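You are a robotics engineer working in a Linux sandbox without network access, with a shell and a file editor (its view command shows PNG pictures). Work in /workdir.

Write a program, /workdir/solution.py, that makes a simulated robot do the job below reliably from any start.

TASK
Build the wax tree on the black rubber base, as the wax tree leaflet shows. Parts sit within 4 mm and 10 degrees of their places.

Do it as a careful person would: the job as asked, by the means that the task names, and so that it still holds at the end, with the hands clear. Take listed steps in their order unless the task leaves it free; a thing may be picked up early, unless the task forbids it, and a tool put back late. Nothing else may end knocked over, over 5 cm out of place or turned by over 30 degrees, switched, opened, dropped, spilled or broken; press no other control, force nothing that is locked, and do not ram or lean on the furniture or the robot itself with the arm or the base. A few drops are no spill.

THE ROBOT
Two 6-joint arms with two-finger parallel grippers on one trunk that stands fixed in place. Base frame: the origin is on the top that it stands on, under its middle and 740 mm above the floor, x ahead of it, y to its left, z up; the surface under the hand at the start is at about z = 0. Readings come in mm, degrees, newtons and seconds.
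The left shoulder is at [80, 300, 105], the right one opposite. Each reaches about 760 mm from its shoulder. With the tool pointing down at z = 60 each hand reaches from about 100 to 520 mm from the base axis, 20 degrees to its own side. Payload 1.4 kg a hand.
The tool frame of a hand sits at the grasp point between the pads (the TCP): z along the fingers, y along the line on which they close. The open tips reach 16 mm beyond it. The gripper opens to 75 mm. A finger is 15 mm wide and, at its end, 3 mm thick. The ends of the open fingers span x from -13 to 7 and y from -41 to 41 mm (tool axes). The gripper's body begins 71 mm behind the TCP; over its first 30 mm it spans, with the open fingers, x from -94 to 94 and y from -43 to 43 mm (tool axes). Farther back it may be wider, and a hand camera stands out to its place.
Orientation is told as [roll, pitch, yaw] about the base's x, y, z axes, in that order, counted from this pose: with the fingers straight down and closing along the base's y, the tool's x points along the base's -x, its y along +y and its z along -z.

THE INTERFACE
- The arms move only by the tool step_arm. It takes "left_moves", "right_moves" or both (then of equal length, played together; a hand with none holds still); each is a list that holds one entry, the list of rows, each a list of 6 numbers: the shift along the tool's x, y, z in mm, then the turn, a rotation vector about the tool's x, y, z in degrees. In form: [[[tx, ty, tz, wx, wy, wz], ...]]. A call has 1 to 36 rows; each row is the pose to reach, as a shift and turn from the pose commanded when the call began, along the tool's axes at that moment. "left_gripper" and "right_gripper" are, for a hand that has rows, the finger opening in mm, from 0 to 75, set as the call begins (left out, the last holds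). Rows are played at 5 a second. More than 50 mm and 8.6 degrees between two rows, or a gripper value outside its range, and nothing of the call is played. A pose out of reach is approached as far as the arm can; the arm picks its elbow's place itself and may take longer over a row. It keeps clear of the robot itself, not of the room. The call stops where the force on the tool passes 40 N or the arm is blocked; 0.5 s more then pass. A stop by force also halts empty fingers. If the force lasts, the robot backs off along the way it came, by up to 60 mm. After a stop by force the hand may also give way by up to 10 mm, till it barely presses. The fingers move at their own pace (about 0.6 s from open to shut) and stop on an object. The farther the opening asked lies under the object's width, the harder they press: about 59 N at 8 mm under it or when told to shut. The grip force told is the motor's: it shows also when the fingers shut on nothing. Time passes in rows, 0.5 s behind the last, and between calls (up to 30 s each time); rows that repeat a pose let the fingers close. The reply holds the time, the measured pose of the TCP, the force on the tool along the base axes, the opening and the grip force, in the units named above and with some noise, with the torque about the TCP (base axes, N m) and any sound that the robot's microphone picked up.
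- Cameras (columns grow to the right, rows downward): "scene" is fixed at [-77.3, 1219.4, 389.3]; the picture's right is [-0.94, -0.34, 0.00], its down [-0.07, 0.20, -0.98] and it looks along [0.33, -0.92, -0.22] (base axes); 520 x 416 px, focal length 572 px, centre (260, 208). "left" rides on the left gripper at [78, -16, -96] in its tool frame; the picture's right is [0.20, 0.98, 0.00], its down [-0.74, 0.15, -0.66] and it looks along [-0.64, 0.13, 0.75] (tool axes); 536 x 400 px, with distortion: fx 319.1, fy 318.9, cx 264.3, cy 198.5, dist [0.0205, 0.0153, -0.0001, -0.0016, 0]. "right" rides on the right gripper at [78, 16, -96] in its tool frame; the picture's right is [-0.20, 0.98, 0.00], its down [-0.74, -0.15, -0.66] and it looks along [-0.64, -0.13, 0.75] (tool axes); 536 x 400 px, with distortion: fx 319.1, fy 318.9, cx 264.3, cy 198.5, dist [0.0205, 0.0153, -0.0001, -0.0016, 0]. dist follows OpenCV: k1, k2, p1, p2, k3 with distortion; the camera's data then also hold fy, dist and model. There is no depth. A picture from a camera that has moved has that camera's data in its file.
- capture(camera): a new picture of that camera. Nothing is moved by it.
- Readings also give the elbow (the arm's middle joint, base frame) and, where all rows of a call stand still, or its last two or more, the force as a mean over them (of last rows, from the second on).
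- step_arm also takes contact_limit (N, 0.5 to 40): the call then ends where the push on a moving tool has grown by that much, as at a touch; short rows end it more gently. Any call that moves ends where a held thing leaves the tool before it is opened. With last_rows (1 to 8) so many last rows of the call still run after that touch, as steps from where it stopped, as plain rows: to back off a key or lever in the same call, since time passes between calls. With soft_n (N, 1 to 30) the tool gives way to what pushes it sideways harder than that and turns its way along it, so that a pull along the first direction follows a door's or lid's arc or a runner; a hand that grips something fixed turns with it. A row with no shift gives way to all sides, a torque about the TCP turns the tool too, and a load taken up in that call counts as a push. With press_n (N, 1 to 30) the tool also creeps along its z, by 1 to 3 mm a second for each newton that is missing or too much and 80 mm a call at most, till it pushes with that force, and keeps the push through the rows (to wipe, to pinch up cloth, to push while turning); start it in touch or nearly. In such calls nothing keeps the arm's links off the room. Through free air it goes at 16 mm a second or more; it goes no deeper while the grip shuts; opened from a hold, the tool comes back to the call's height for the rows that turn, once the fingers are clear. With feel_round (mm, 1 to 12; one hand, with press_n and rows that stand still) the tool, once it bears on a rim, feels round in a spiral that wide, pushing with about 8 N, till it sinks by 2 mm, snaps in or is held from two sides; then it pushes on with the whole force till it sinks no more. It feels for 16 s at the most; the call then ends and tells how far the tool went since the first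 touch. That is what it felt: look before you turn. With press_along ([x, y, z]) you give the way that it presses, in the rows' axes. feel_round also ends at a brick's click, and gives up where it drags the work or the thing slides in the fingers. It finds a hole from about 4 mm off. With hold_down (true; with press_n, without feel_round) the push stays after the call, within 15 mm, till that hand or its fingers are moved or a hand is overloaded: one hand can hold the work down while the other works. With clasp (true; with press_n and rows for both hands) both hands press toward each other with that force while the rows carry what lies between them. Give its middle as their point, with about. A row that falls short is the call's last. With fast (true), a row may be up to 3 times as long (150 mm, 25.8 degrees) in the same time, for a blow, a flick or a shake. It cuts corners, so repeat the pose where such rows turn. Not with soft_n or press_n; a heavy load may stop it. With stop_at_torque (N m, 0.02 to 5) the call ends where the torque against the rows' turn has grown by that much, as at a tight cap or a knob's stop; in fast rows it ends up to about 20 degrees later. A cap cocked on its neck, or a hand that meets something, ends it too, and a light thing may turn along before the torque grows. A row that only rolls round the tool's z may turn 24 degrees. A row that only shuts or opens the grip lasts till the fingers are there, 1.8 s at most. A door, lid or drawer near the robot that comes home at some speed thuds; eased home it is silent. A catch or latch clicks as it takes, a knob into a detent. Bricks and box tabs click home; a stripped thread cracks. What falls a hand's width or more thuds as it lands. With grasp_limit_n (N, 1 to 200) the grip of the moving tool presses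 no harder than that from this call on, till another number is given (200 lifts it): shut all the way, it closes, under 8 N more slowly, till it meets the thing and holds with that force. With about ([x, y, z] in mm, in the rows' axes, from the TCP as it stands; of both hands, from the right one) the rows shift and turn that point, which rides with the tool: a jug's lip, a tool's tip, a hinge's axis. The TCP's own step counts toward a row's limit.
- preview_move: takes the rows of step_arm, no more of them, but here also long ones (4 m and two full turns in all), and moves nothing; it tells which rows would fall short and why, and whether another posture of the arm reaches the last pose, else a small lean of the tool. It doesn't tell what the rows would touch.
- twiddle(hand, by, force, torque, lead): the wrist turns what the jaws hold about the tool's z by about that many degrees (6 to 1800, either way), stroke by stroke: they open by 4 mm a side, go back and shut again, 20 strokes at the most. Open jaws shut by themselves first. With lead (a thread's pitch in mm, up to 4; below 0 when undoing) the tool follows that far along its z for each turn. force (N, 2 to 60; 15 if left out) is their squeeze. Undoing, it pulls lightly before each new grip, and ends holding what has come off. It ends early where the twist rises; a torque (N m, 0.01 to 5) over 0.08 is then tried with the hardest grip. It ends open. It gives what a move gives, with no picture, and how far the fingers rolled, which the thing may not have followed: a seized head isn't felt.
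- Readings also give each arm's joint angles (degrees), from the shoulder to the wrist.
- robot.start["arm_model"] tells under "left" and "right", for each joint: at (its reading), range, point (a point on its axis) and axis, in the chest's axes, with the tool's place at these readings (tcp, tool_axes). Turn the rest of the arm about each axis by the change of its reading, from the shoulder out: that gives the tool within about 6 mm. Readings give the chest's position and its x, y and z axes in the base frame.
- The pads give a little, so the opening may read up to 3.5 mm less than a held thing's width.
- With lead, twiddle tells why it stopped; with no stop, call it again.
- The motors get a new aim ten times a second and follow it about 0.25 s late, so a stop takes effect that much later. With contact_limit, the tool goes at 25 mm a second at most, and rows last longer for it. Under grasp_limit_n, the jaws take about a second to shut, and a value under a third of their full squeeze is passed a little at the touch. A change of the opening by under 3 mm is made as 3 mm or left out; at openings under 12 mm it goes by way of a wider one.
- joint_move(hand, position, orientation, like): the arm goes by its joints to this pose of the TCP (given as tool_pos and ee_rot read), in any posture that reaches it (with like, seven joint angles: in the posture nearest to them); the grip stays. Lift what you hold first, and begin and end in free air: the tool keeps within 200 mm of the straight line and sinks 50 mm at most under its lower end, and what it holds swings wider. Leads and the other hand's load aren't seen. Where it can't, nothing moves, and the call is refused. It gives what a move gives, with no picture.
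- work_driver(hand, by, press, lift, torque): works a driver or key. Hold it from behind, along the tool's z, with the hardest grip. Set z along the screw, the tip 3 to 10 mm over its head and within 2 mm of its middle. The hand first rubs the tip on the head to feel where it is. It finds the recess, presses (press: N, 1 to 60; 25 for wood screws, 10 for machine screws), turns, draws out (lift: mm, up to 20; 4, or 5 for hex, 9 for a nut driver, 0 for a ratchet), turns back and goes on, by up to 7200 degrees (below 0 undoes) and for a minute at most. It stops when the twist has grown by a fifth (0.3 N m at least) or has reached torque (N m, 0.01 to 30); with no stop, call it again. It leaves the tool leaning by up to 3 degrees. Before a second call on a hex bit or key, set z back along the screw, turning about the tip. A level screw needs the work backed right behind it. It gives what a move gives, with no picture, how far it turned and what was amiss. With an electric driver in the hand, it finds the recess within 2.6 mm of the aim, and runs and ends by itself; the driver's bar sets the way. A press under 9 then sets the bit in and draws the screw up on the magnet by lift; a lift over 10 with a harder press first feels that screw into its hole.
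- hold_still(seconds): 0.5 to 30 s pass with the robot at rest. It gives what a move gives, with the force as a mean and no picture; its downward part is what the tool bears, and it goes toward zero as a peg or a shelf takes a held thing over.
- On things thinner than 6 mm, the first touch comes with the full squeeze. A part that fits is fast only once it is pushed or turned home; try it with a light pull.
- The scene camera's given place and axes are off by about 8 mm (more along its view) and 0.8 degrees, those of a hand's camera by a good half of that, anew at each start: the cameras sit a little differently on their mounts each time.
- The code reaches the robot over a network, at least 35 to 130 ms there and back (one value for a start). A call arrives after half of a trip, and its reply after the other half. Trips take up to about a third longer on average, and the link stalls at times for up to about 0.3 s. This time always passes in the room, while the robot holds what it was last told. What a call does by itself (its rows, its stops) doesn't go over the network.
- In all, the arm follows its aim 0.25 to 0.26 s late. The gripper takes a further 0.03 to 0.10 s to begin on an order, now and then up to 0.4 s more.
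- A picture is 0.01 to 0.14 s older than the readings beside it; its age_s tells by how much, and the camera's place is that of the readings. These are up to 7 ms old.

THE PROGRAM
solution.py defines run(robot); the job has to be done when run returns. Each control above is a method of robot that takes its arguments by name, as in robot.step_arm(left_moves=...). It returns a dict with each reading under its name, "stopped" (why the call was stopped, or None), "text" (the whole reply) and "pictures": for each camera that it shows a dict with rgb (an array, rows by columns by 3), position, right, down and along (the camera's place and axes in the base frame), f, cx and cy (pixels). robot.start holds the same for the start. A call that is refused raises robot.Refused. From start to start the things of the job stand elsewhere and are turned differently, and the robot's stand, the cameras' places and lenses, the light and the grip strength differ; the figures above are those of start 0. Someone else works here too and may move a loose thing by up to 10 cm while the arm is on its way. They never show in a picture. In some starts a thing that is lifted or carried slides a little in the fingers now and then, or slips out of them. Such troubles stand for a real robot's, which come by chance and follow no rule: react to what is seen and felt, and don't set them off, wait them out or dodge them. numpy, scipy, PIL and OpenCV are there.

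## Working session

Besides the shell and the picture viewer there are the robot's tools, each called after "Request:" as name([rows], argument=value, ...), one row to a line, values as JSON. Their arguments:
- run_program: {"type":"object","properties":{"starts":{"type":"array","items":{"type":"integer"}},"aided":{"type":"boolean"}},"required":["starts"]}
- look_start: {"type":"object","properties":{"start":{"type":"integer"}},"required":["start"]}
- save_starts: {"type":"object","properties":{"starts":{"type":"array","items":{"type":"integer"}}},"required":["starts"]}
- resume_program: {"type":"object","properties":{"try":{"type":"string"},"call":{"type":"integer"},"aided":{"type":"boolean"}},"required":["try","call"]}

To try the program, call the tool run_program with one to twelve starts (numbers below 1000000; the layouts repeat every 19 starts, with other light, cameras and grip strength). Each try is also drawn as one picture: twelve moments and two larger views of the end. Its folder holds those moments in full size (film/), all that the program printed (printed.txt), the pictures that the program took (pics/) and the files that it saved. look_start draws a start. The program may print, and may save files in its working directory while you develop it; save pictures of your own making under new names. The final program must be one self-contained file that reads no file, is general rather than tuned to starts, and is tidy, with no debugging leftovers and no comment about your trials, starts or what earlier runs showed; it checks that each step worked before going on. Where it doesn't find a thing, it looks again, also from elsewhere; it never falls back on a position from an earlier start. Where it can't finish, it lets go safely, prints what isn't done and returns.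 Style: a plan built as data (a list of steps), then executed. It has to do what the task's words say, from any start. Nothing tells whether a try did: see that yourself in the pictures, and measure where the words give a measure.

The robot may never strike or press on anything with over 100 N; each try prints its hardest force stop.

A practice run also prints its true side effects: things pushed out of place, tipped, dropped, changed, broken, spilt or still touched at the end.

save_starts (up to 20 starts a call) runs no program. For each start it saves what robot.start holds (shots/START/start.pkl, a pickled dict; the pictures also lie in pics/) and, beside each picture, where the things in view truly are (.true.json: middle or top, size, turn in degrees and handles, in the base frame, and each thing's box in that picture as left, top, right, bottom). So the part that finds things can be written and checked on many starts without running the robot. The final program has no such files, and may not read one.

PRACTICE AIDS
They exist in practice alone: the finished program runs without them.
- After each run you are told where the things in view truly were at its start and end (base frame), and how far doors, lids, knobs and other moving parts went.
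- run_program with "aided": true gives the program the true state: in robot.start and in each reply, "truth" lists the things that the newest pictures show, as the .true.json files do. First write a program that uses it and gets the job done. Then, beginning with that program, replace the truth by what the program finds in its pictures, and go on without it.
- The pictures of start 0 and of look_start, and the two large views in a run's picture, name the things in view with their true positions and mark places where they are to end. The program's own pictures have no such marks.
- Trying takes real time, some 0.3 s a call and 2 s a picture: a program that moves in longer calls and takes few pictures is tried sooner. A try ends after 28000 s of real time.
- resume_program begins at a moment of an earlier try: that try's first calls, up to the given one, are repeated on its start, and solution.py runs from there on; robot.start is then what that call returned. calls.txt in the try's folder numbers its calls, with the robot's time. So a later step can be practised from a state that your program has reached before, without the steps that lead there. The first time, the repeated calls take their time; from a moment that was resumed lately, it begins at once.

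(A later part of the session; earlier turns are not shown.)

```bash
cd /workdir && wc -l src/*.py && cat src/a_geometry.py src/b_shapes.py src/c_kinematics.py
```

```text
  103 src/a_geometry.py
  168 src/b_shapes.py
  104 src/c_kinematics.py
  139 src/d_belief.py
  182 src/e_picture.py
  158 src/f_arm.py
  279 src/g_world.py
  219 src/h_pilot.py
  274 src/i_skills.py
  162 src/j_plan.py
 1788 total
"""Builds the wax tree on the rubber base.

The arms are soft and their readings are off by degrees, so all is done by eye: the outlines of the parts are fitted in
the hand cameras' pictures, one Kalman filter holds the parts' poses and the arms' errors, and a hand is nudged until the
part that it holds is seen to be in place. Lengths are in mm, angles in degrees.
"""
import itertools
from collections import Counter, namedtuple

import cv2
import numpy as np
from scipy.linalg import block_diag
from scipy.sparse.csgraph import dijkstra
from scipy.spatial import ConvexHull
from scipy.spatial.distance import cdist
from scipy.spatial.transform import Rotation


class Trouble(Exception):
    """A step did not work out."""


# ---------------------------------------------------------------- geometry

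X, Y, Z = np.eye(3)
RAD = np.pi / 180
norm, inv = np.linalg.norm, np.linalg.inv


def unit(v):
    return v / np.maximum(norm(v, axis=-1, keepdims=True), 1e-9)


def wrap(angle, period=360):
    return (angle + period / 2) % period - period / 2


def heading(v):
    return np.arctan2(v[..., 1], v[..., 0]) / RAD


def shift(v):
    T = np.eye(4)
    T[:3, 3] = v
    return T


def turn(v):
    """The pose for a rotation vector, or a stack of poses for many."""
    v = np.asarray(v, float) * RAD
    T = np.zeros(v.shape[:-1] + (4, 4))
    T[..., :3, :3], T[..., 3, 3] = cv2.Rodrigues(v)[0] if v.ndim == 1 else Rotation.from_rotvec(v).as_matrix(), 1
    return T


def motion(six):
    """The pose for a shift and a rotation vector."""
    T = turn(six[3:])
    T[:3, 3] = six[:3]
    return T


def six_of(T):
    return np.concatenate([T[..., :3, 3], Rotation.from_matrix(T[..., :3, :3]).as_rotvec() / RAD], axis=-1)


def carry(T, points):
    """Points moved by a pose, or by each pose of a stack."""
    if T.ndim == 2:
        return points @ T[:3, :3].T + T[:3, 3]
    return points @ T[:, :3, :3].transpose(0, 2, 1) + T[:, None, :3, 3]


def adjoint(T):
    """Takes a small motion told in the frame T into the frame that T is told in."""
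    R, (x, y, z) = T[:3, :3], T[:3, 3]
    A = np.zeros((6, 6))
    A[:3, :3] = A[3:, 3:] = R
    A[:3, 3:] = np.array([[0, -z, y], [z, 0, -x], [-y, x, 0]]) @ R * RAD
    return A


def lean(T):
    """Angle between a pose's z and the z of its frame."""
    return np.arccos(np.clip(T[..., 2, 2], -1, 1)) / RAD


def variance(sigmas):
    return np.diag(np.square(sigmas, dtype=float))


def shift_variance(way):
    return np.pad(np.outer(way, way), (0, 3))


def level_variance(T, sigmas):
    """The covariance in the axes of T for deviations that are told along the table's axes."""
    back = block_diag(T[:3, :3].T, T[:3, :3].T)
    return back @ variance(sigmas) @ back.T


def grid(*axes):
    return np.array(list(itertools.product(*axes)), float)
# ---------------------------------------------------------------- solids

class Shape:
    """A solid made of convex pieces, each given by its corners."""

    def __init__(self, pieces):
        self.points = np.vstack(pieces)
        bounds = np.cumsum([0] + [len(piece) for piece in pieces])
        self.pieces = [slice(a, b) for a, b in zip(bounds, bounds[1:])]
        planes, ends, sides = [], [], []
        for piece in self.pieces:
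            hull = ConvexHull(self.points[piece])
            normals = hull.equations[:, :3]
            face, other = np.repeat(np.arange(len(normals)), 3), hull.neighbors.ravel()
            crease = (face < other) & ((normals[face] * normals[other]).sum(1) < 1 - 1e-7)
            ends.append(hull.simplices[:, [[1, 2], [0, 2], [0, 1]]].reshape(-1, 2)[crease] + piece.start)
            sides.append(np.stack([normals[face[crease]], normals[other[crease]]], 1))
            planes.append(np.unique(hull.equations.round(5), axis=0))
        self.ends, self.sides = np.vstack(ends), np.vstack(sides)
        self.planes = np.vstack(planes).astype(np.float32)
        self.first_planes = np.cumsum([0] + [len(p) for p in planes[:-1]])
        self.middle = (self.points.min(0) + self.points.max(0)) / 2
        self.radius = norm(self.points - self.middle, axis=1).max()

    def hit(self, eye, rays):
        """How far each ray goes from the eye till it meets the solid."""
        reach = np.full(len(rays), np.inf)
        to = self.middle - eye
        near = to @ to - (rays @ to) ** 2 < self.radius ** 2
        if near.any():
            rate = self.planes[:, :3] @ rays[near].T.astype(np.float32)
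            rate[rate == 0] = 1e-9
            t = -(self.planes @ np.r_[eye, 1]).astype(np.float32)[:, None] / rate
            enter = np.maximum.reduceat(np.where(rate < 0, t, 0), self.first_planes)
            leave = np.minimum.reduceat(np.where(rate > 0, t, np.inf), self.first_planes)
            reach[near] = np.where(enter < leave, enter, np.inf).min(0)
        return reach

    def outline(self, eye, step):
        """Points on the pieces' outlines, `step` radians apart as the eye sees them, and their outward normals."""
        a, b = self.points[self.ends[:, 0]], self.points[self.ends[:, 1]]
        on = (self.sides * (a - eye)[:, None]).sum(2).prod(1) < 0
        a, b = a[on], b[on]
        across = np.cross(unit(a - eye), unit(b - eye))
        outward = unit(across) * np.sign((across * self.sides[on].sum(1)).sum(1))[:, None]
        length = norm(across, axis=1)
        total = np.cumsum(length)
        at = np.arange(step / 2, length.sum() - 1e-9, step)
        i = np.searchsorted(total, at)
        share = ((total[i] - at) / length[i])[:, None]
        return a[i] * share + b[i] * (1 - share), outward[i]

    def wire(self, step):
        """Points along all edges, no farther apart than a step."""
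        points = [np.linspace(a, b, 2 + int(norm(a - b) / step)) for a, b in self.points[self.ends]]
        return np.unique(np.vstack(points).round(3), axis=0)

    def distance(self, points):
        """A lower bound of each point's distance from the solid."""
        beyond = self.planes[:, :3] @ points.T.astype(np.float32) + self.planes[:, 3:]
        return np.min([piece.max(0) for piece in np.split(beyond, self.first_planes[1:])], axis=0)


def lathe(profile, sides=20):
    angles = np.arange(sides) * 2 * np.pi / sides
    widen = 1 + (np.pi / sides) ** 2 / 6
    return np.array([[widen * r * np.cos(a), widen * r * np.sin(a), z] for r, z in profile for a in angles])


def slab(polygon, half):
    return np.array([[x, y, z] for x, z in polygon for y in (-half, half)])


def bevelled(outer, inner, half, bevel):
    return np.vstack([slab(outer, half - bevel), slab(inner, half)])


def arc(radius, height, angles):
    return np.c_[radius * np.sin(np.radians(angles)), height - radius * np.cos(np.radians(angles))]


def band(outer, inner, half, bevel):
    inset = unit(outer - inner) * bevel
    pairs = [slice(i, i + 2) for i in range(len(outer) - 1)]
    return [bevelled(np.r_[outer[p], inner[p]], np.r_[(outer - inset)[p], (inner + inset)[p]], half, bevel) for p in pairs]


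# ---------------------------------------------------------------- the kit
# A part's frame has its origin at the part's lower end and its z upward along the tree; flat parts lie in its x-z plane.

Kind = namedtuple('Kind', 'colour shape balls period foot lying grips depth')
Grip = namedtuple('Grip', 'height width headings cost')
Kind.__doc__ = """balls: spheres that wrap it; period: the turn after which it looks the same (0: round); foot: its height
where it is kept; lying: its tilts and rolls when it has fallen over; depth: how far it slides into or onto its seat."""

SPOKES = [turn(72 * k * Z) for k in range(5)]
CUP_CIRCLE = 31
ALL_ROUND = range(0, 360, 10)
SHEET = shift(44.5 * Z) @ turn(-60 * Y)  # the leaflet is told by the black disc in its lower right corner
SHEET_CORNERS = carry(SHEET, np.array([(-51, -85, 0), (251, -85, 0), (251, 335, 0), (-51, 335, 0)]))
LEAFLET = Shape([np.r_[SHEET_CORNERS, grid([168], (-85, 335), [0])]])


def peg(top):
    return lathe([(5, top - 12), (5, top - 1.5), (3.7, top)])


def stem(top):
    return lathe([(1.5, 0), (2.05, 0.7), (2.05, top)], 12)


def wheel_pieces():
    cup = lathe([(5, 0), (5, 12.4)], 16) + CUP_CIRCLE * Y
    spoke = carry(turn(-90 * X), lathe([(2.75, 7), (2.75, 28)], 12)) + 3 * Z
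    return [lathe([(9.5, 0), (9.5, 46)], 28), peg(57)] + [carry(T, piece) for T in SPOKES for piece in (cup, spoke)]


def ring_pieces():
    angles = np.linspace(0, 360, 21)
    head = bevelled(grid((-5.56, 5.56), (34.94, 37.56)), grid((-5.15, 5.15), (35.35, 37.15)), 4.18, 0.41)
    return [stem(15.8), head] + band(arc(11.05, 25.84, angles), arc(8.73, 25.84, angles), 3.02, 0.69)


def crescent_pieces():
    span = np.linspace(-1, 1, 13)
    return [stem(15.7)] + band(arc(11.51, 26.2, 110.9 * span), arc(7.49, 27.56, 102.5 * span), 2.91, 0.31)


def drop_pieces():
    side = [(6.79, 18.4), (8.6, 24.52), (7.15, 27.83)]
    polygon = np.array([(0, 14.17), (0, 37.74)] + side + [(-x, z) for x, z in side])
    return [stem(16.2), bevelled(polygon, polygon - 0.5 * unit(polygon - [0, 24]), 2.93, 0.5)]


def star_pieces():
    rays = [slab(np.r_[arc(16.6, 30.1, [a]), arc(7.5, 30.1, [a - 36, a + 36, a + 180])], 2.9) for a in range(180, 540, 72)]
    return [lathe([(9.5, 0), (9.5, 15.2)], 28), lathe([(4, 14), (4, 30)], 12)] + rays


def mirrored(balls):
    return np.array([(side * x, 0, z, radius) for x, z, radius in balls for side in ((-1, 1) if x else (0,))], float)


def pattern(colour, pieces, balls, face_height, widest_height, width):
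    grips = [Grip(face_height, 6, (0, 180), 0), Grip(widest_height, width, (90, 270), 8)]
    return Kind(colour, Shape(pieces), mirrored(balls + [(0, 3, 3), (0, 10, 4)]), 180, 5, [(90, 0)], grips, 9)


KINDS = {
    'base': Kind('black', Shape([lathe([(55.2, 0), (55.2, 18)], 64), lathe([(14, 17), (9, 26)])]),
                 np.array([(0, 0, 15, 12)] + [(x, y, 7, 13) for x, y in arc(45, 0, range(0, 360, 24))]), 0, 0, [], [], 0),
    'leaflet': Kind('black', Shape([carry(SHEET, lathe([(34.5, 0), (34.5, 0.1)], 48))]),
                    np.c_[np.vstack(np.linspace(SHEET_CORNERS[:3], SHEET_CORNERS[1:], 9)), [8] * 27], 360, 0, [], [], 0),
    'button': Kind('red', Shape([lathe([(3.8, 0), (4.95, 1.4), (4.95, 19)]), lathe([(9.5, 18), (9.5, 30)], 28), peg(41)]),
                   mirrored([(0, 6, 6.5), (0, 24, 11), (0, 36, 6)]), 0, 0, [(90, 0)],
                   [Grip(25, 19, ALL_ROUND, 0), Grip(36.5, 10, ALL_ROUND, 12)], 18),
    'wheel': Kind('red', Shape(wheel_pieces()),
                  np.array([(0, 0, z, 10.5) for z in (9, 19, 29, 40)] + [(0, 0, 52, 6)]
                           + [(*carry(T, CUP_CIRCLE * Y + 6 * Z), 7.5) for T in SPOKES]), 72, 0, [(120, 0)],
                  [Grip(34, 19, ALL_ROUND, 0)], 11),
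    'star': Kind('pink', Shape(star_pieces()), mirrored([(0, 8, 11), (6, 22, 7), (9, 33, 7), (0, 41, 6)]), 180, 0,
                 [(90, 0), (97, 35), (97, -35)],
                 [Grip(29, 7, (0, 180), 0), Grip(9, 19, (-22, 22, 158, 202), 8), Grip(33, 30, (90, 270), 20)], 11),
    'ring': pattern('blue', ring_pieces(), [(5.5, 21, 6), (5.5, 32, 6)], 28, 25.8, 22),
    'crescent': pattern('green', crescent_pieces(), [(8, 26, 5), (4, 19, 5)], 21.5, 26, 23),
    'drop': pattern('yellow', drop_pieces(), [(4, 23, 5.5), (0, 32, 5.5)], 25, 24.5, 17),
}
BOARD = Shape([grid((-15, 15), (-15, 15), (0, 15.5))])  # the bit of its board round a pattern's stem
# ---------------------------------------------------------------- the arms' build
# Joints, from the foot out: swing, shoulder, elbow, wrist pitch, wrist side, roll.

FEET = {'left': (60, 300, 0), 'right': (60, -300, 0)}
LOWEST, HIGHEST = np.array([-145, -85, 25, -88, -88, -118]), np.array([145, 115, 173, 88, 88, 118])
STIFFNESS = np.array([80, 80, 80, 10, 10, 10]) * RAD  # N m for a degree
SWING, SHOULDER = np.eye(6)[:2]
FINGERS_DOWN = np.diag([-1.0, 1, -1, 1])
PINCH = np.array([-1, 0, 9])  # the point between the pads that holds a part


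def finger(side):
    """A finger with its pad at y = 0, from sections of (front z, back x, back z, inner and outer y at front and back)."""
    sections = [(14.79, -5.99, 14.79, -0.36, 2.92, -0.36, 3.07), (-11.83, -30.14, -11.83, 0.91, 7.63, 0.91, 7.36),
                (-52.33, -82.61, -69.66, 2.84, 24.46, 3.67, 32.03), (-55, -80, -60, 2.97, 25.4, 3.2, 12)]
    corners = [[(6.4, a, z), (6.4, b, z), (x, c, back), (x, d, back)] for z, x, back, a, b, c, d in sections]
    return Shape([np.array(a + b) * [1, side, 1] for a, b in zip(corners, corners[1:])])


FINGERS = {side: finger(side) for side in (-1, 1)}
PALM = Shape([slab([(9, -58), (-94, -69), (-94, -100), (9, -100)], 56)])
HAND = Shape([PALM.points, grid((60, 104), (-30, 30), (-84, -122)), grid((-120, 0), (-40, 40), (-100, -200))])
SELF_BALLS = np.array([(x, side * y, z, r) for side in (-1, 1)  # the robot keeps these off the axes of its own links
                       for x, y, z, r in [(84, 14, -115, 53), (-14, 45, -77, 62), (-4, 44, -6, 46)]])


def forward(joints):
    """The tool's pose in the frame of the foot, and the places of shoulder, elbow and the two wrist joints."""
    swing, shoulder, elbow, pitch, side, roll = np.moveaxis(np.radians(joints), -1, 0)[..., None]
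    out, across = np.cos(swing) * X + np.sin(swing) * Y, np.cos(swing) * Y - np.sin(swing) * X

    def way(angle):
        return np.sin(angle) * out + np.cos(angle) * Z

    wrist, level = way(shoulder + elbow + pitch), way(shoulder + elbow + pitch + np.pi / 2)
    links = [105.05 * Z + 20 * out, 264 * way(shoulder), 252.24 * way(shoulder + elbow - 13.76 * RAD), 74 * wrist]
    knots = np.cumsum(np.stack(links, -2), -2)
    z, sideways = np.cos(side) * wrist + np.sin(side) * across, np.cos(side) * across - np.sin(side) * wrist
    x, y = np.cos(roll) * level + np.sin(roll) * sideways, np.cos(roll) * sideways - np.sin(roll) * level
    T = np.zeros(x.shape[:-1] + (4, 4))
    T[..., :3, :] = np.stack([x, y, z, knots[..., 3, :] + 44 * x + 166.3 * z], -1)
    T[..., 3, 3] = 1
    return T, knots


def inverse(T):
    """The joints for tool poses in the frame of the foot; for a pose too far away the elbow is outside its range."""
    x, z = T[..., :3, 0], T[..., :3, 2]
    centre = T[..., :3, 3] - 44 * x - 166.3 * z - 105.05 * Z
    out = unit(centre * [1, 1, 0])
    across = np.cross(Z, out)
    slope = np.arctan2((z * out).sum(-1), z[..., 2]) % (2 * np.pi)
    level = np.cos(slope)[..., None] * out - np.sin(slope)[..., None] * Z
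    roll = np.arctan2((x * np.cross(z, level)).sum(-1), (x * level).sum(-1))
    far, high = (centre * out).sum(-1) - 74 * np.sin(slope) - 20, centre[..., 2] - 74 * np.cos(slope)
    cosine = (far ** 2 + high ** 2 - 264 ** 2 - 252.24 ** 2) / (2 * 264 * 252.24)
    bend = np.arccos(np.clip(cosine, -1, 1))
    shoulder = np.arctan2(far, high) - np.arctan2(252.24 * np.sin(bend), 264 + 252.24 * cosine)
    elbow = bend + 13.76 * RAD
    side = np.arcsin(np.clip((z * across).sum(-1), -1, 1))
    return np.stack([heading(out) * RAD, shoulder, elbow, slope - shoulder - elbow, side, roll], -1) / RAD


def leeway(joints):
    """About how many degrees are left till a joint's range ends or the hand meets its own arm."""
    T, knots = forward(joints)
    balls = np.einsum('...ij,kj->...ki', T[..., :3, :3], SELF_BALLS[:, :3]) + T[..., None, :3, 3] - knots[..., :1, :]
    left = np.minimum(joints - LOWEST, HIGHEST - joints).min(-1)
    for link, girth in (knots[..., 1:2, :] - knots[..., :1, :], 0), (-knots[..., :1, :], 11):
        along = np.clip((balls * link).sum(-1) / (link * link).sum(-1), 0, 1)[..., None]
        left = np.minimum(left, (norm(balls - along * link, axis=-1) - SELF_BALLS[:, 3] - girth).min(-1) / 3)
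    return left


def jacobian(joints):
    """The tool's motion in its own axes for a degree of each joint."""
    T = forward(joints + 0.01 * np.eye(7, 6, -1))[0]
    return six_of(inv(T[0]) @ T[1:]).T / 0.01


def weight_torque(joints):
    T, knots = forward(joints + 0.01 * np.eye(7, 6, -1))
    energy = 9.81e-3 * (knots[..., 2] @ [0.7, 1.2, 0.725, 0.625] + 0.75 * T[:, 2] @ [-40, 0, -95, 1])
    return (energy[1:] - energy[0]) / (0.01 * RAD)


def friction(joints):
    """By how many degrees each joint trails its aim, as it turns backward and as it turns forward."""
    load = weight_torque(joints) / STIFFNESS
    return np.array([0.45, 0.48, 0.5, 0.78, 0.66, 0.78]) + 0.15 * np.abs(load) + np.outer([-0.025, 0.025], load)


def raised(joints, height):
    """The joints that have the pads higher up; the hand tips as far as it must to get there."""
    pinch = forward(joints)[0] @ shift(PINCH)
    across = carry(turn(joints[0] * Z), Y) @ pinch[:3, :3]
    tips = np.arange(-30, 31, 2)
    options = inverse(shift(height * Z) @ pinch @ turn(np.outer(tips, across)) @ shift(-PINCH))
    return options[np.argmax(np.minimum(leeway(options), 3) - np.abs(tips) / 100)]


def grasp_pose(height, yaw, tilt):
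    """The tool's pose when it pinches an upright axis at a height; a positive tilt lowers the camera."""
    return shift(height * Z) @ turn(np.multiply.outer(yaw, Z)) @ turn(np.multiply.outer(tilt, -Y)) @ FINGERS_DOWN @ shift(-PINCH)
```

```bash
cd /workdir && cat src/d_belief.py src/e_picture.py
```

```text
# ---------------------------------------------------------------- what is believed

class Belief:
    """An extended Kalman filter; each frame owns some rows of its covariance."""

    def __init__(self):
        self.frames = []
        self.spread = np.zeros((0, 0))

    def add(self, frame, spread):
        frame.rows = len(self.spread) + np.arange(len(spread))
        self.frames.append(frame)
        self.spread = block_diag(self.spread, spread)

    def remove(self, frame):
        self.frames.remove(frame)
        self.spread = np.delete(np.delete(self.spread, frame.rows, 0), frame.rows, 1)
        for other in self.frames:
            if other.rows[0] > frame.rows[0]:
                other.rows = other.rows - len(frame.rows)

    def measure(self, sensitivity, surprise, noise):
        shared = sensitivity @ self.spread
        gain = np.linalg.solve(shared @ sensitivity.T + noise, shared).T
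        self.spread -= gain @ shared
        self.spread = (self.spread + self.spread.T) / 2
        step = gain @ surprise
        for frame in self.frames:
            frame.correct(step[frame.rows])


class Frame:
    """An uncertain pose that rides on another frame, or on the table if it has no parent."""

    def __init__(self, belief, parent, pose, spread):
        self.belief, self.parent, self.pose = belief, parent, pose
        self.effect = np.eye(6)
        belief.add(self, spread)

    def correct(self, step):
        self.pose = self.pose @ motion(step)

    def place(self):
        return self.parent.place() @ self.pose if self.parent else self.pose

    def sensitivity(self):
        """How this frame moves, in its own axes, with each unknown of the filter."""
        if self.parent:
            rates = adjoint(inv(self.pose)) @ self.parent.sensitivity()
        else:
            rates = np.zeros((6, len(self.belief.spread)))
        rates[:, self.rows] += self.effect
        return rates

    def seen_from(self, other):
        """This frame's pose in another one, and that pose's sensitivity."""
        if other is None:
            return self.place(), self.sensitivity()
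        pose = inv(other.place()) @ self.place()
        return pose, self.sensitivity() - adjoint(inv(pose)) @ other.sensitivity()

    def loosen(self, spread):
        self.belief.spread[np.ix_(self.rows, self.rows)] += spread

    def attach(self, parent):
        self.pose, rates = self.seen_from(parent)
        self.parent = parent
        spread = self.belief.spread
        spread[self.rows] = rates @ spread
        spread[:, self.rows] = spread @ rates.T


class Tool(Frame):
    """The tool's true pose. A joint is off by a fixed angle, by its give and its play under load, and by chance."""

    CHANCE = np.array([0.12, 0.07, 0.07, 0.09, 0.09, 0.1])

    def __init__(self, belief, foot):
        sigmas = np.r_[2, 1, 1, 2.5, 2.5, 4, [0.02] * 3, [0.05] * 3, [0.1] * 6, self.CHANCE]
        super().__init__(belief, foot, np.eye(4), variance(sigmas))
        self.errors = np.outer([0, -0.05, -0.08, 0], np.ones(6))
        self.joints, self.causes = np.zeros(6), np.ones((4, 6))

    def offset(self):
        return (self.errors * self.causes).sum(0)

    def correct(self, step):
        self.errors += step.reshape(4, 6)
        self.pose = forward(self.joints + self.offset())[0]

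    def doubt(self):
        self.loosen(variance(np.r_[[0.03] * 6, [0] * 12, self.CHANCE]))

    def follow(self, joints, aim):
        """Takes the joints' readings after a move."""
        load = weight_torque(joints) / STIFFNESS + aim - joints
        self.joints, self.causes[1], self.causes[2] = joints, load, np.tanh(load / 0.3)
        self.errors[3] = 0
        chance, spread = self.rows[18:], self.belief.spread
        spread[chance] = 0
        spread[:, chance] = 0
        self.loosen(variance(np.r_[[0.015] * 6, [0] * 12, self.CHANCE]))
        self.pose = forward(joints + self.offset())[0]
        self.effect = np.tile(jacobian(joints + self.offset()), 4) * self.causes.ravel()


class Thing(Frame):
    """A part of the kit. It lies loose, rides on a tool, or sits on another thing."""

    APART = np.cos(13 * RAD)

    def __init__(self, belief, name, pose, spread):
        super().__init__(belief, None, pose, spread)
        self.name = name
        self.sights, self.misses = [], []  # directions, well apart, in which it was seen, and has been missed since
        self.tries = []  # the tool's poses on it in which a hand has set out to take it

    @property
    def kind(self):
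        return KINDS[self.name]

    @property
    def proven(self):
        return self.parent is not None or len(self.sights) > 1

    def note(self, directions, eye):
        way = unit(self.middle() - eye)
        if all(way @ before < self.APART for before in directions):
            directions.append(way)

    def stack(self):
        """This thing and those that it sits on."""
        return [self] + (self.parent.stack() if isinstance(self.parent, Thing) else [])

    def middle(self):
        return carry(self.place(), self.kind.shape.middle)

    def balls(self):
        return np.c_[carry(self.place(), self.kind.balls[:, :3]), self.kind.balls[:, 3]]
# ---------------------------------------------------------------- pictures

COLOURS = {  # the hues at which a likeness sets in, is full, wanes and ends; the saturations at which it sets in and is full
    'red': ((338, 348, 369, 380), (0.15, 0.5)), 'pink': ((285, 315, 345, 356), (0.07, 0.3)),
    'yellow': ((33, 43, 62, 80), (0.15, 0.55)), 'green': ((60, 95, 155, 185), (0.07, 0.33)),
    'blue': ((180, 205, 245, 300), (0.12, 0.4))}

Solid = namedtuple('Solid', 'colour shape pose')
Fit = namedtuple('Fit', 'pose information pull share count')


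class Lens:
    def __init__(self, data):
        self.focal = np.array([data['f'], data.get('fy', data['f'])])
        self.centre = np.array([data['cx'], data['cy']]) - 0.4
        self.distortion = np.array(data.get('dist', np.zeros(5)), float)
        self.size = np.array(data['rgb'].shape[1::-1])

    def pixels(self, points):
        x, y = np.moveaxis(points[..., :2] / np.maximum(points[..., 2:], 1), -1, 0)
        k1, k2, p1, p2, k3 = self.distortion
        r = np.minimum(x * x + y * y, 1.5)
        swell = 1 + r * (k1 + r * (k2 + r * k3)) + np.clip(2 * p1 * y + 2 * p2 * x, -0.02, 0.02)
        return np.stack([x * swell + p2 * r, y * swell + p1 * r], -1) * self.focal + self.centre

    def ray(self, pixel):
        ray = Z.copy()
        for _ in range(4):
            ray[:2] += (pixel - self.pixels(ray)) / self.focal
        return ray

    def shows(self, pixels, margin):
        return ((pixels > margin) & (pixels < self.size - 1 - margin)).all(-1)

    def paint(self, solids):
        canvas = np.zeros(self.size[::-1], np.uint8)
        for _, shape, pose in solids:
            points = carry(pose, shape.points)
            corners = (8 * self.pixels(points)).astype(np.int32)
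            for piece in shape.pieces:
                if points[piece, 2].min() > 15:
                    cv2.fillConvexPoly(canvas, cv2.convexHull(corners[piece]), 1, shift=3)
        return canvas


def grown(mask, pixels):
    return cv2.dilate(mask, cv2.getStructuringElement(cv2.MORPH_ELLIPSE, (2 * pixels + 1,) * 2))


def sample(image, pixels):
    return cv2.remap(image, pixels.astype(np.float32), None, cv2.INTER_LINEAR, borderMode=cv2.BORDER_REPLICATE)


class Picture(Lens):
    """A picture in which solids, posed in the camera's frame, are fitted by their outlines."""

    def __init__(self, data):
        super().__init__(data)
        tints = unit(data['rgb'][::8, ::8].reshape(-1, 3) + 1.0) * 3 ** 0.5
        greys = tints[np.argsort(np.ptp(tints, axis=1))[:len(tints) * 3 // 4]]
        self.rgb = (data['rgb'] / np.median(greys, axis=0)).astype(np.float32)
        hue, saturation, value = cv2.split(cv2.cvtColor(cv2.GaussianBlur(self.rgb, (0, 0), 0.7), cv2.COLOR_RGB2HSV))
        chroma = saturation * value
        self.grey = chroma < 0.22 * value
        self.likeness = {'black': -4 * np.log(value + 10)}
        self.masks = {'black': np.float32((value < 0.42 * np.percentile(value[::4, ::4], 70)) & (chroma < 16))}
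        for colour, (hues, (pale, full)) in COLOURS.items():
            by_hue = np.interp(range(361), hues, (0, 1, 1, 0), period=360).astype(np.float32)[hue.astype(int)]
            self.likeness[colour] = by_hue * np.clip((chroma / (value + 8) - pale) / (full - pale), 0, 1)
            self.masks[colour] = np.float32(self.likeness[colour] > 0.55)

    def contour(self, solid, others):
        """The points of a solid's outline, in its own frame, that stand out clearly, and their normals."""
        colour, shape, pose = solid
        points, normals = shape.outline(inv(pose)[:3, 3], (2 + shape.radius / 50) / self.focal[0])
        seen = carry(pose, points)
        keep = np.flatnonzero((seen[:, 2] > 25) & self.shows(self.pixels(seen), 5))
        for other in [solid] + others:
            sight, outward = unit(seen[keep]), normals[keep] @ pose[:3, :3].T / self.focal[0]
            rays = unit(np.vstack([sight + pixels * outward for pixels in (0.3, 2.5, -2)]))
            eye = inv(other.pose)
            reach = other.shape.hit(eye[:3, 3], rays @ eye[:3, :3].T).reshape(3, -1)
            hidden = (reach < norm(seen[keep], axis=1)).any(0) & (other is not solid)
            blends = np.isfinite(reach[:2]).any(0) & (other.colour == colour)
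            keep = keep[~hidden & ~blends]
        return points[keep], normals[keep]

    def project(self, pose, points, normals):
        """Pixels and normals of outline points, and how far each moves along its normal as the solid moves."""
        seen = carry(pose, points)
        pixels = self.pixels(seen)
        outward = unit(self.pixels(seen + 0.1 * normals @ pose[:3, :3].T) - pixels)
        scaled = outward * self.focal
        slope = np.c_[scaled, -(scaled * seen[:, :2]).sum(1) / seen[:, 2]] / seen[:, 2:] @ pose[:3, :3]
        return pixels, outward, np.c_[slope, np.cross(points, slope) * RAD]

    def edges(self, colour, pixels, outward, reach):
        """How far along each normal the colour ends, and whether it does so within reach."""
        def profile(image, start, steps):
            return sample(image, pixels[:, None] + outward[:, None] * (start[:, None] + steps)[..., None])

        steps = np.arange(-reach - 2, reach + 2.1, 0.5)
        middles, start = steps[2:-2], np.zeros(len(pixels))
        if colour == 'black':
            inside = -np.sqrt(profile(self.rgb, start, steps).mean(2)) / 5
        else:
            inside = profile(self.likeness[colour], start, steps)
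        drop = inside[:, :-4] - inside[:, 4:]
        offset, found = middles[(drop * (2 * reach + 1 - np.abs(middles))).argmax(1)], drop.max(1) > 0.18
        steps = np.arange(-2.5, 2.6, 0.5)
        for _ in range(2):
            colours = profile(self.rgb, offset, steps)
            colours *= (colours / (colours.mean((1, 2), keepdims=True) + 1)) ** 0.4 / 1.4  # blur favours the bright side
            if colour != 'black':
                colours -= 0.8 * colours.mean(2, keepdims=True)
            contrast = colours[:, 0] - colours[:, -1]
            fall = np.maximum(((colours[:, :-2] - colours[:, 2:]) * unit(contrast)[:, None]).sum(2), 0) ** 3 + 1e-6
            offset = offset + fall @ steps[1:-1] / fall.sum(1)
        return offset + (0.15 if colour == 'black' else 0.07), found & (norm(contrast, axis=1) > 12)

    def search(self, solid, points, normals, spread):
        """The pose, among those that the covariance allows, at which the outline best encloses the colour."""
        pixels, outward, rates = self.project(solid.pose, points, normals)
        drift = np.stack([self.pixels(carry(solid.pose @ motion(step), points)) - pixels for step in np.eye(6)])
        few = slice(None, None, 1 + len(points) // 90)
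        root = np.linalg.cholesky(spread)
        doubt = norm(rates @ root, axis=1).mean()
        draws = np.random.default_rng(0).normal(size=(1500, 6))
        draws[0] = 0
        best = np.zeros(6)
        for scale, count in (1.3, 1500), (0.5, 600), (0.2, 300), (0.1, 200):
            blur = np.clip(doubt * scale / 6, 0.8, 5)
            mask = cv2.GaussianBlur(self.likeness[solid.colour], (0, 0), blur)
            tried = best + scale * draws[:count]
            moved = pixels[few] + np.tensordot(tried @ root.T, drift[:, few], 1)
            step = (1 + blur) * outward[few]
            score = np.clip(sample(mask, moved - step) - sample(mask, moved + step), -0.5, 1).mean(1)
            best = tried[np.argmax(score - 0.004 * (tried ** 2).sum(1))]
        return solid.pose @ motion(root @ best)

    def fit(self, solid, spread, others, search=False):
        """Fits a solid whose pose is known up to a covariance. Gives None if too little of it is in view."""
        spread = spread + 1e-6 * np.eye(6)
        prior, pose = inv(spread), solid.pose
        points, normals = self.contour(solid, others)
        if search and len(points) >= 14:
            pose = self.search(solid, points, normals, spread)
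        traced = solid.pose
        for reach in (5, 4, 3, 2, 2) if search else (4, 3, 2):
            if np.abs(six_of(inv(traced) @ pose)).max() > 2:
                traced = pose
                points, normals = self.contour(solid._replace(pose=pose), others)
            if len(points) < 14:
                return None
            pixels, outward, rates = self.project(pose, points, normals)
            offset, found = self.edges(solid.colour, pixels, outward, reach)
            weight = found / (1 + (offset / (0.12 * reach ** 2)) ** 2) / 0.5 ** 2
            rates, gone = np.c_[rates, np.ones(len(rates))], six_of(inv(solid.pose) @ pose)
            table = (rates.T * weight) @ np.c_[rates, offset + rates[:, :6] @ gone]
            table = table[:6] - np.outer(table[:6, 6], table[6]) / (table[6, 6] + 0.15 ** -2)  # edges share a bias
            information, pull = table[:, :6], table[:, 7]
            step = np.linalg.solve(information + prior, pull)
            pose = solid.pose @ motion(step)
        hits = found & (np.abs(offset - rates[:, :6] @ (step - gone)) < 1)
        shaded = (sample(self.rgb, (pixels - 2 * outward)[None])[0].max(1) < 40) & (solid.colour != 'black')
        return Fit(pose, information, pull, hits.mean() / (1 - min(np.mean(shaded & ~hits), 0.2)), len(points))

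    def match(self, solid, evidence, box):
        """Slides a solid's silhouette over a box of the picture. Gives the best score, up to 1, and that shift."""
        silhouette = self.paint([solid])
        x, y, width, height = cv2.boundingRect(silhouette)
        left, top, box_width, box_height, area = box
        if not 0.35 * area < cv2.countNonZero(silhouette) < 2.5 * area:
            return 0, np.zeros(2)
        inside = np.pad(silhouette[y:y + height, x:x + width], 4)
        rim = grown(inside, 4) - grown(inside, 1)
        kernel = (inside / inside.sum() - rim / rim.sum()).astype(np.float32)
        size = np.maximum([box_width, box_height], [width, height]) + np.abs([box_width - width, box_height - height]) + 16
        corner = np.array([left + box_width // 2, top + box_height // 2]) - size // 2
        window = cv2.warpAffine(evidence, np.c_[np.eye(2), -corner], tuple(size.tolist()))
        _, score, _, at = cv2.minMaxLoc(cv2.matchTemplate(window, kernel, cv2.TM_CCORR))
        return score, corner + at + 4 - (x, y)
```

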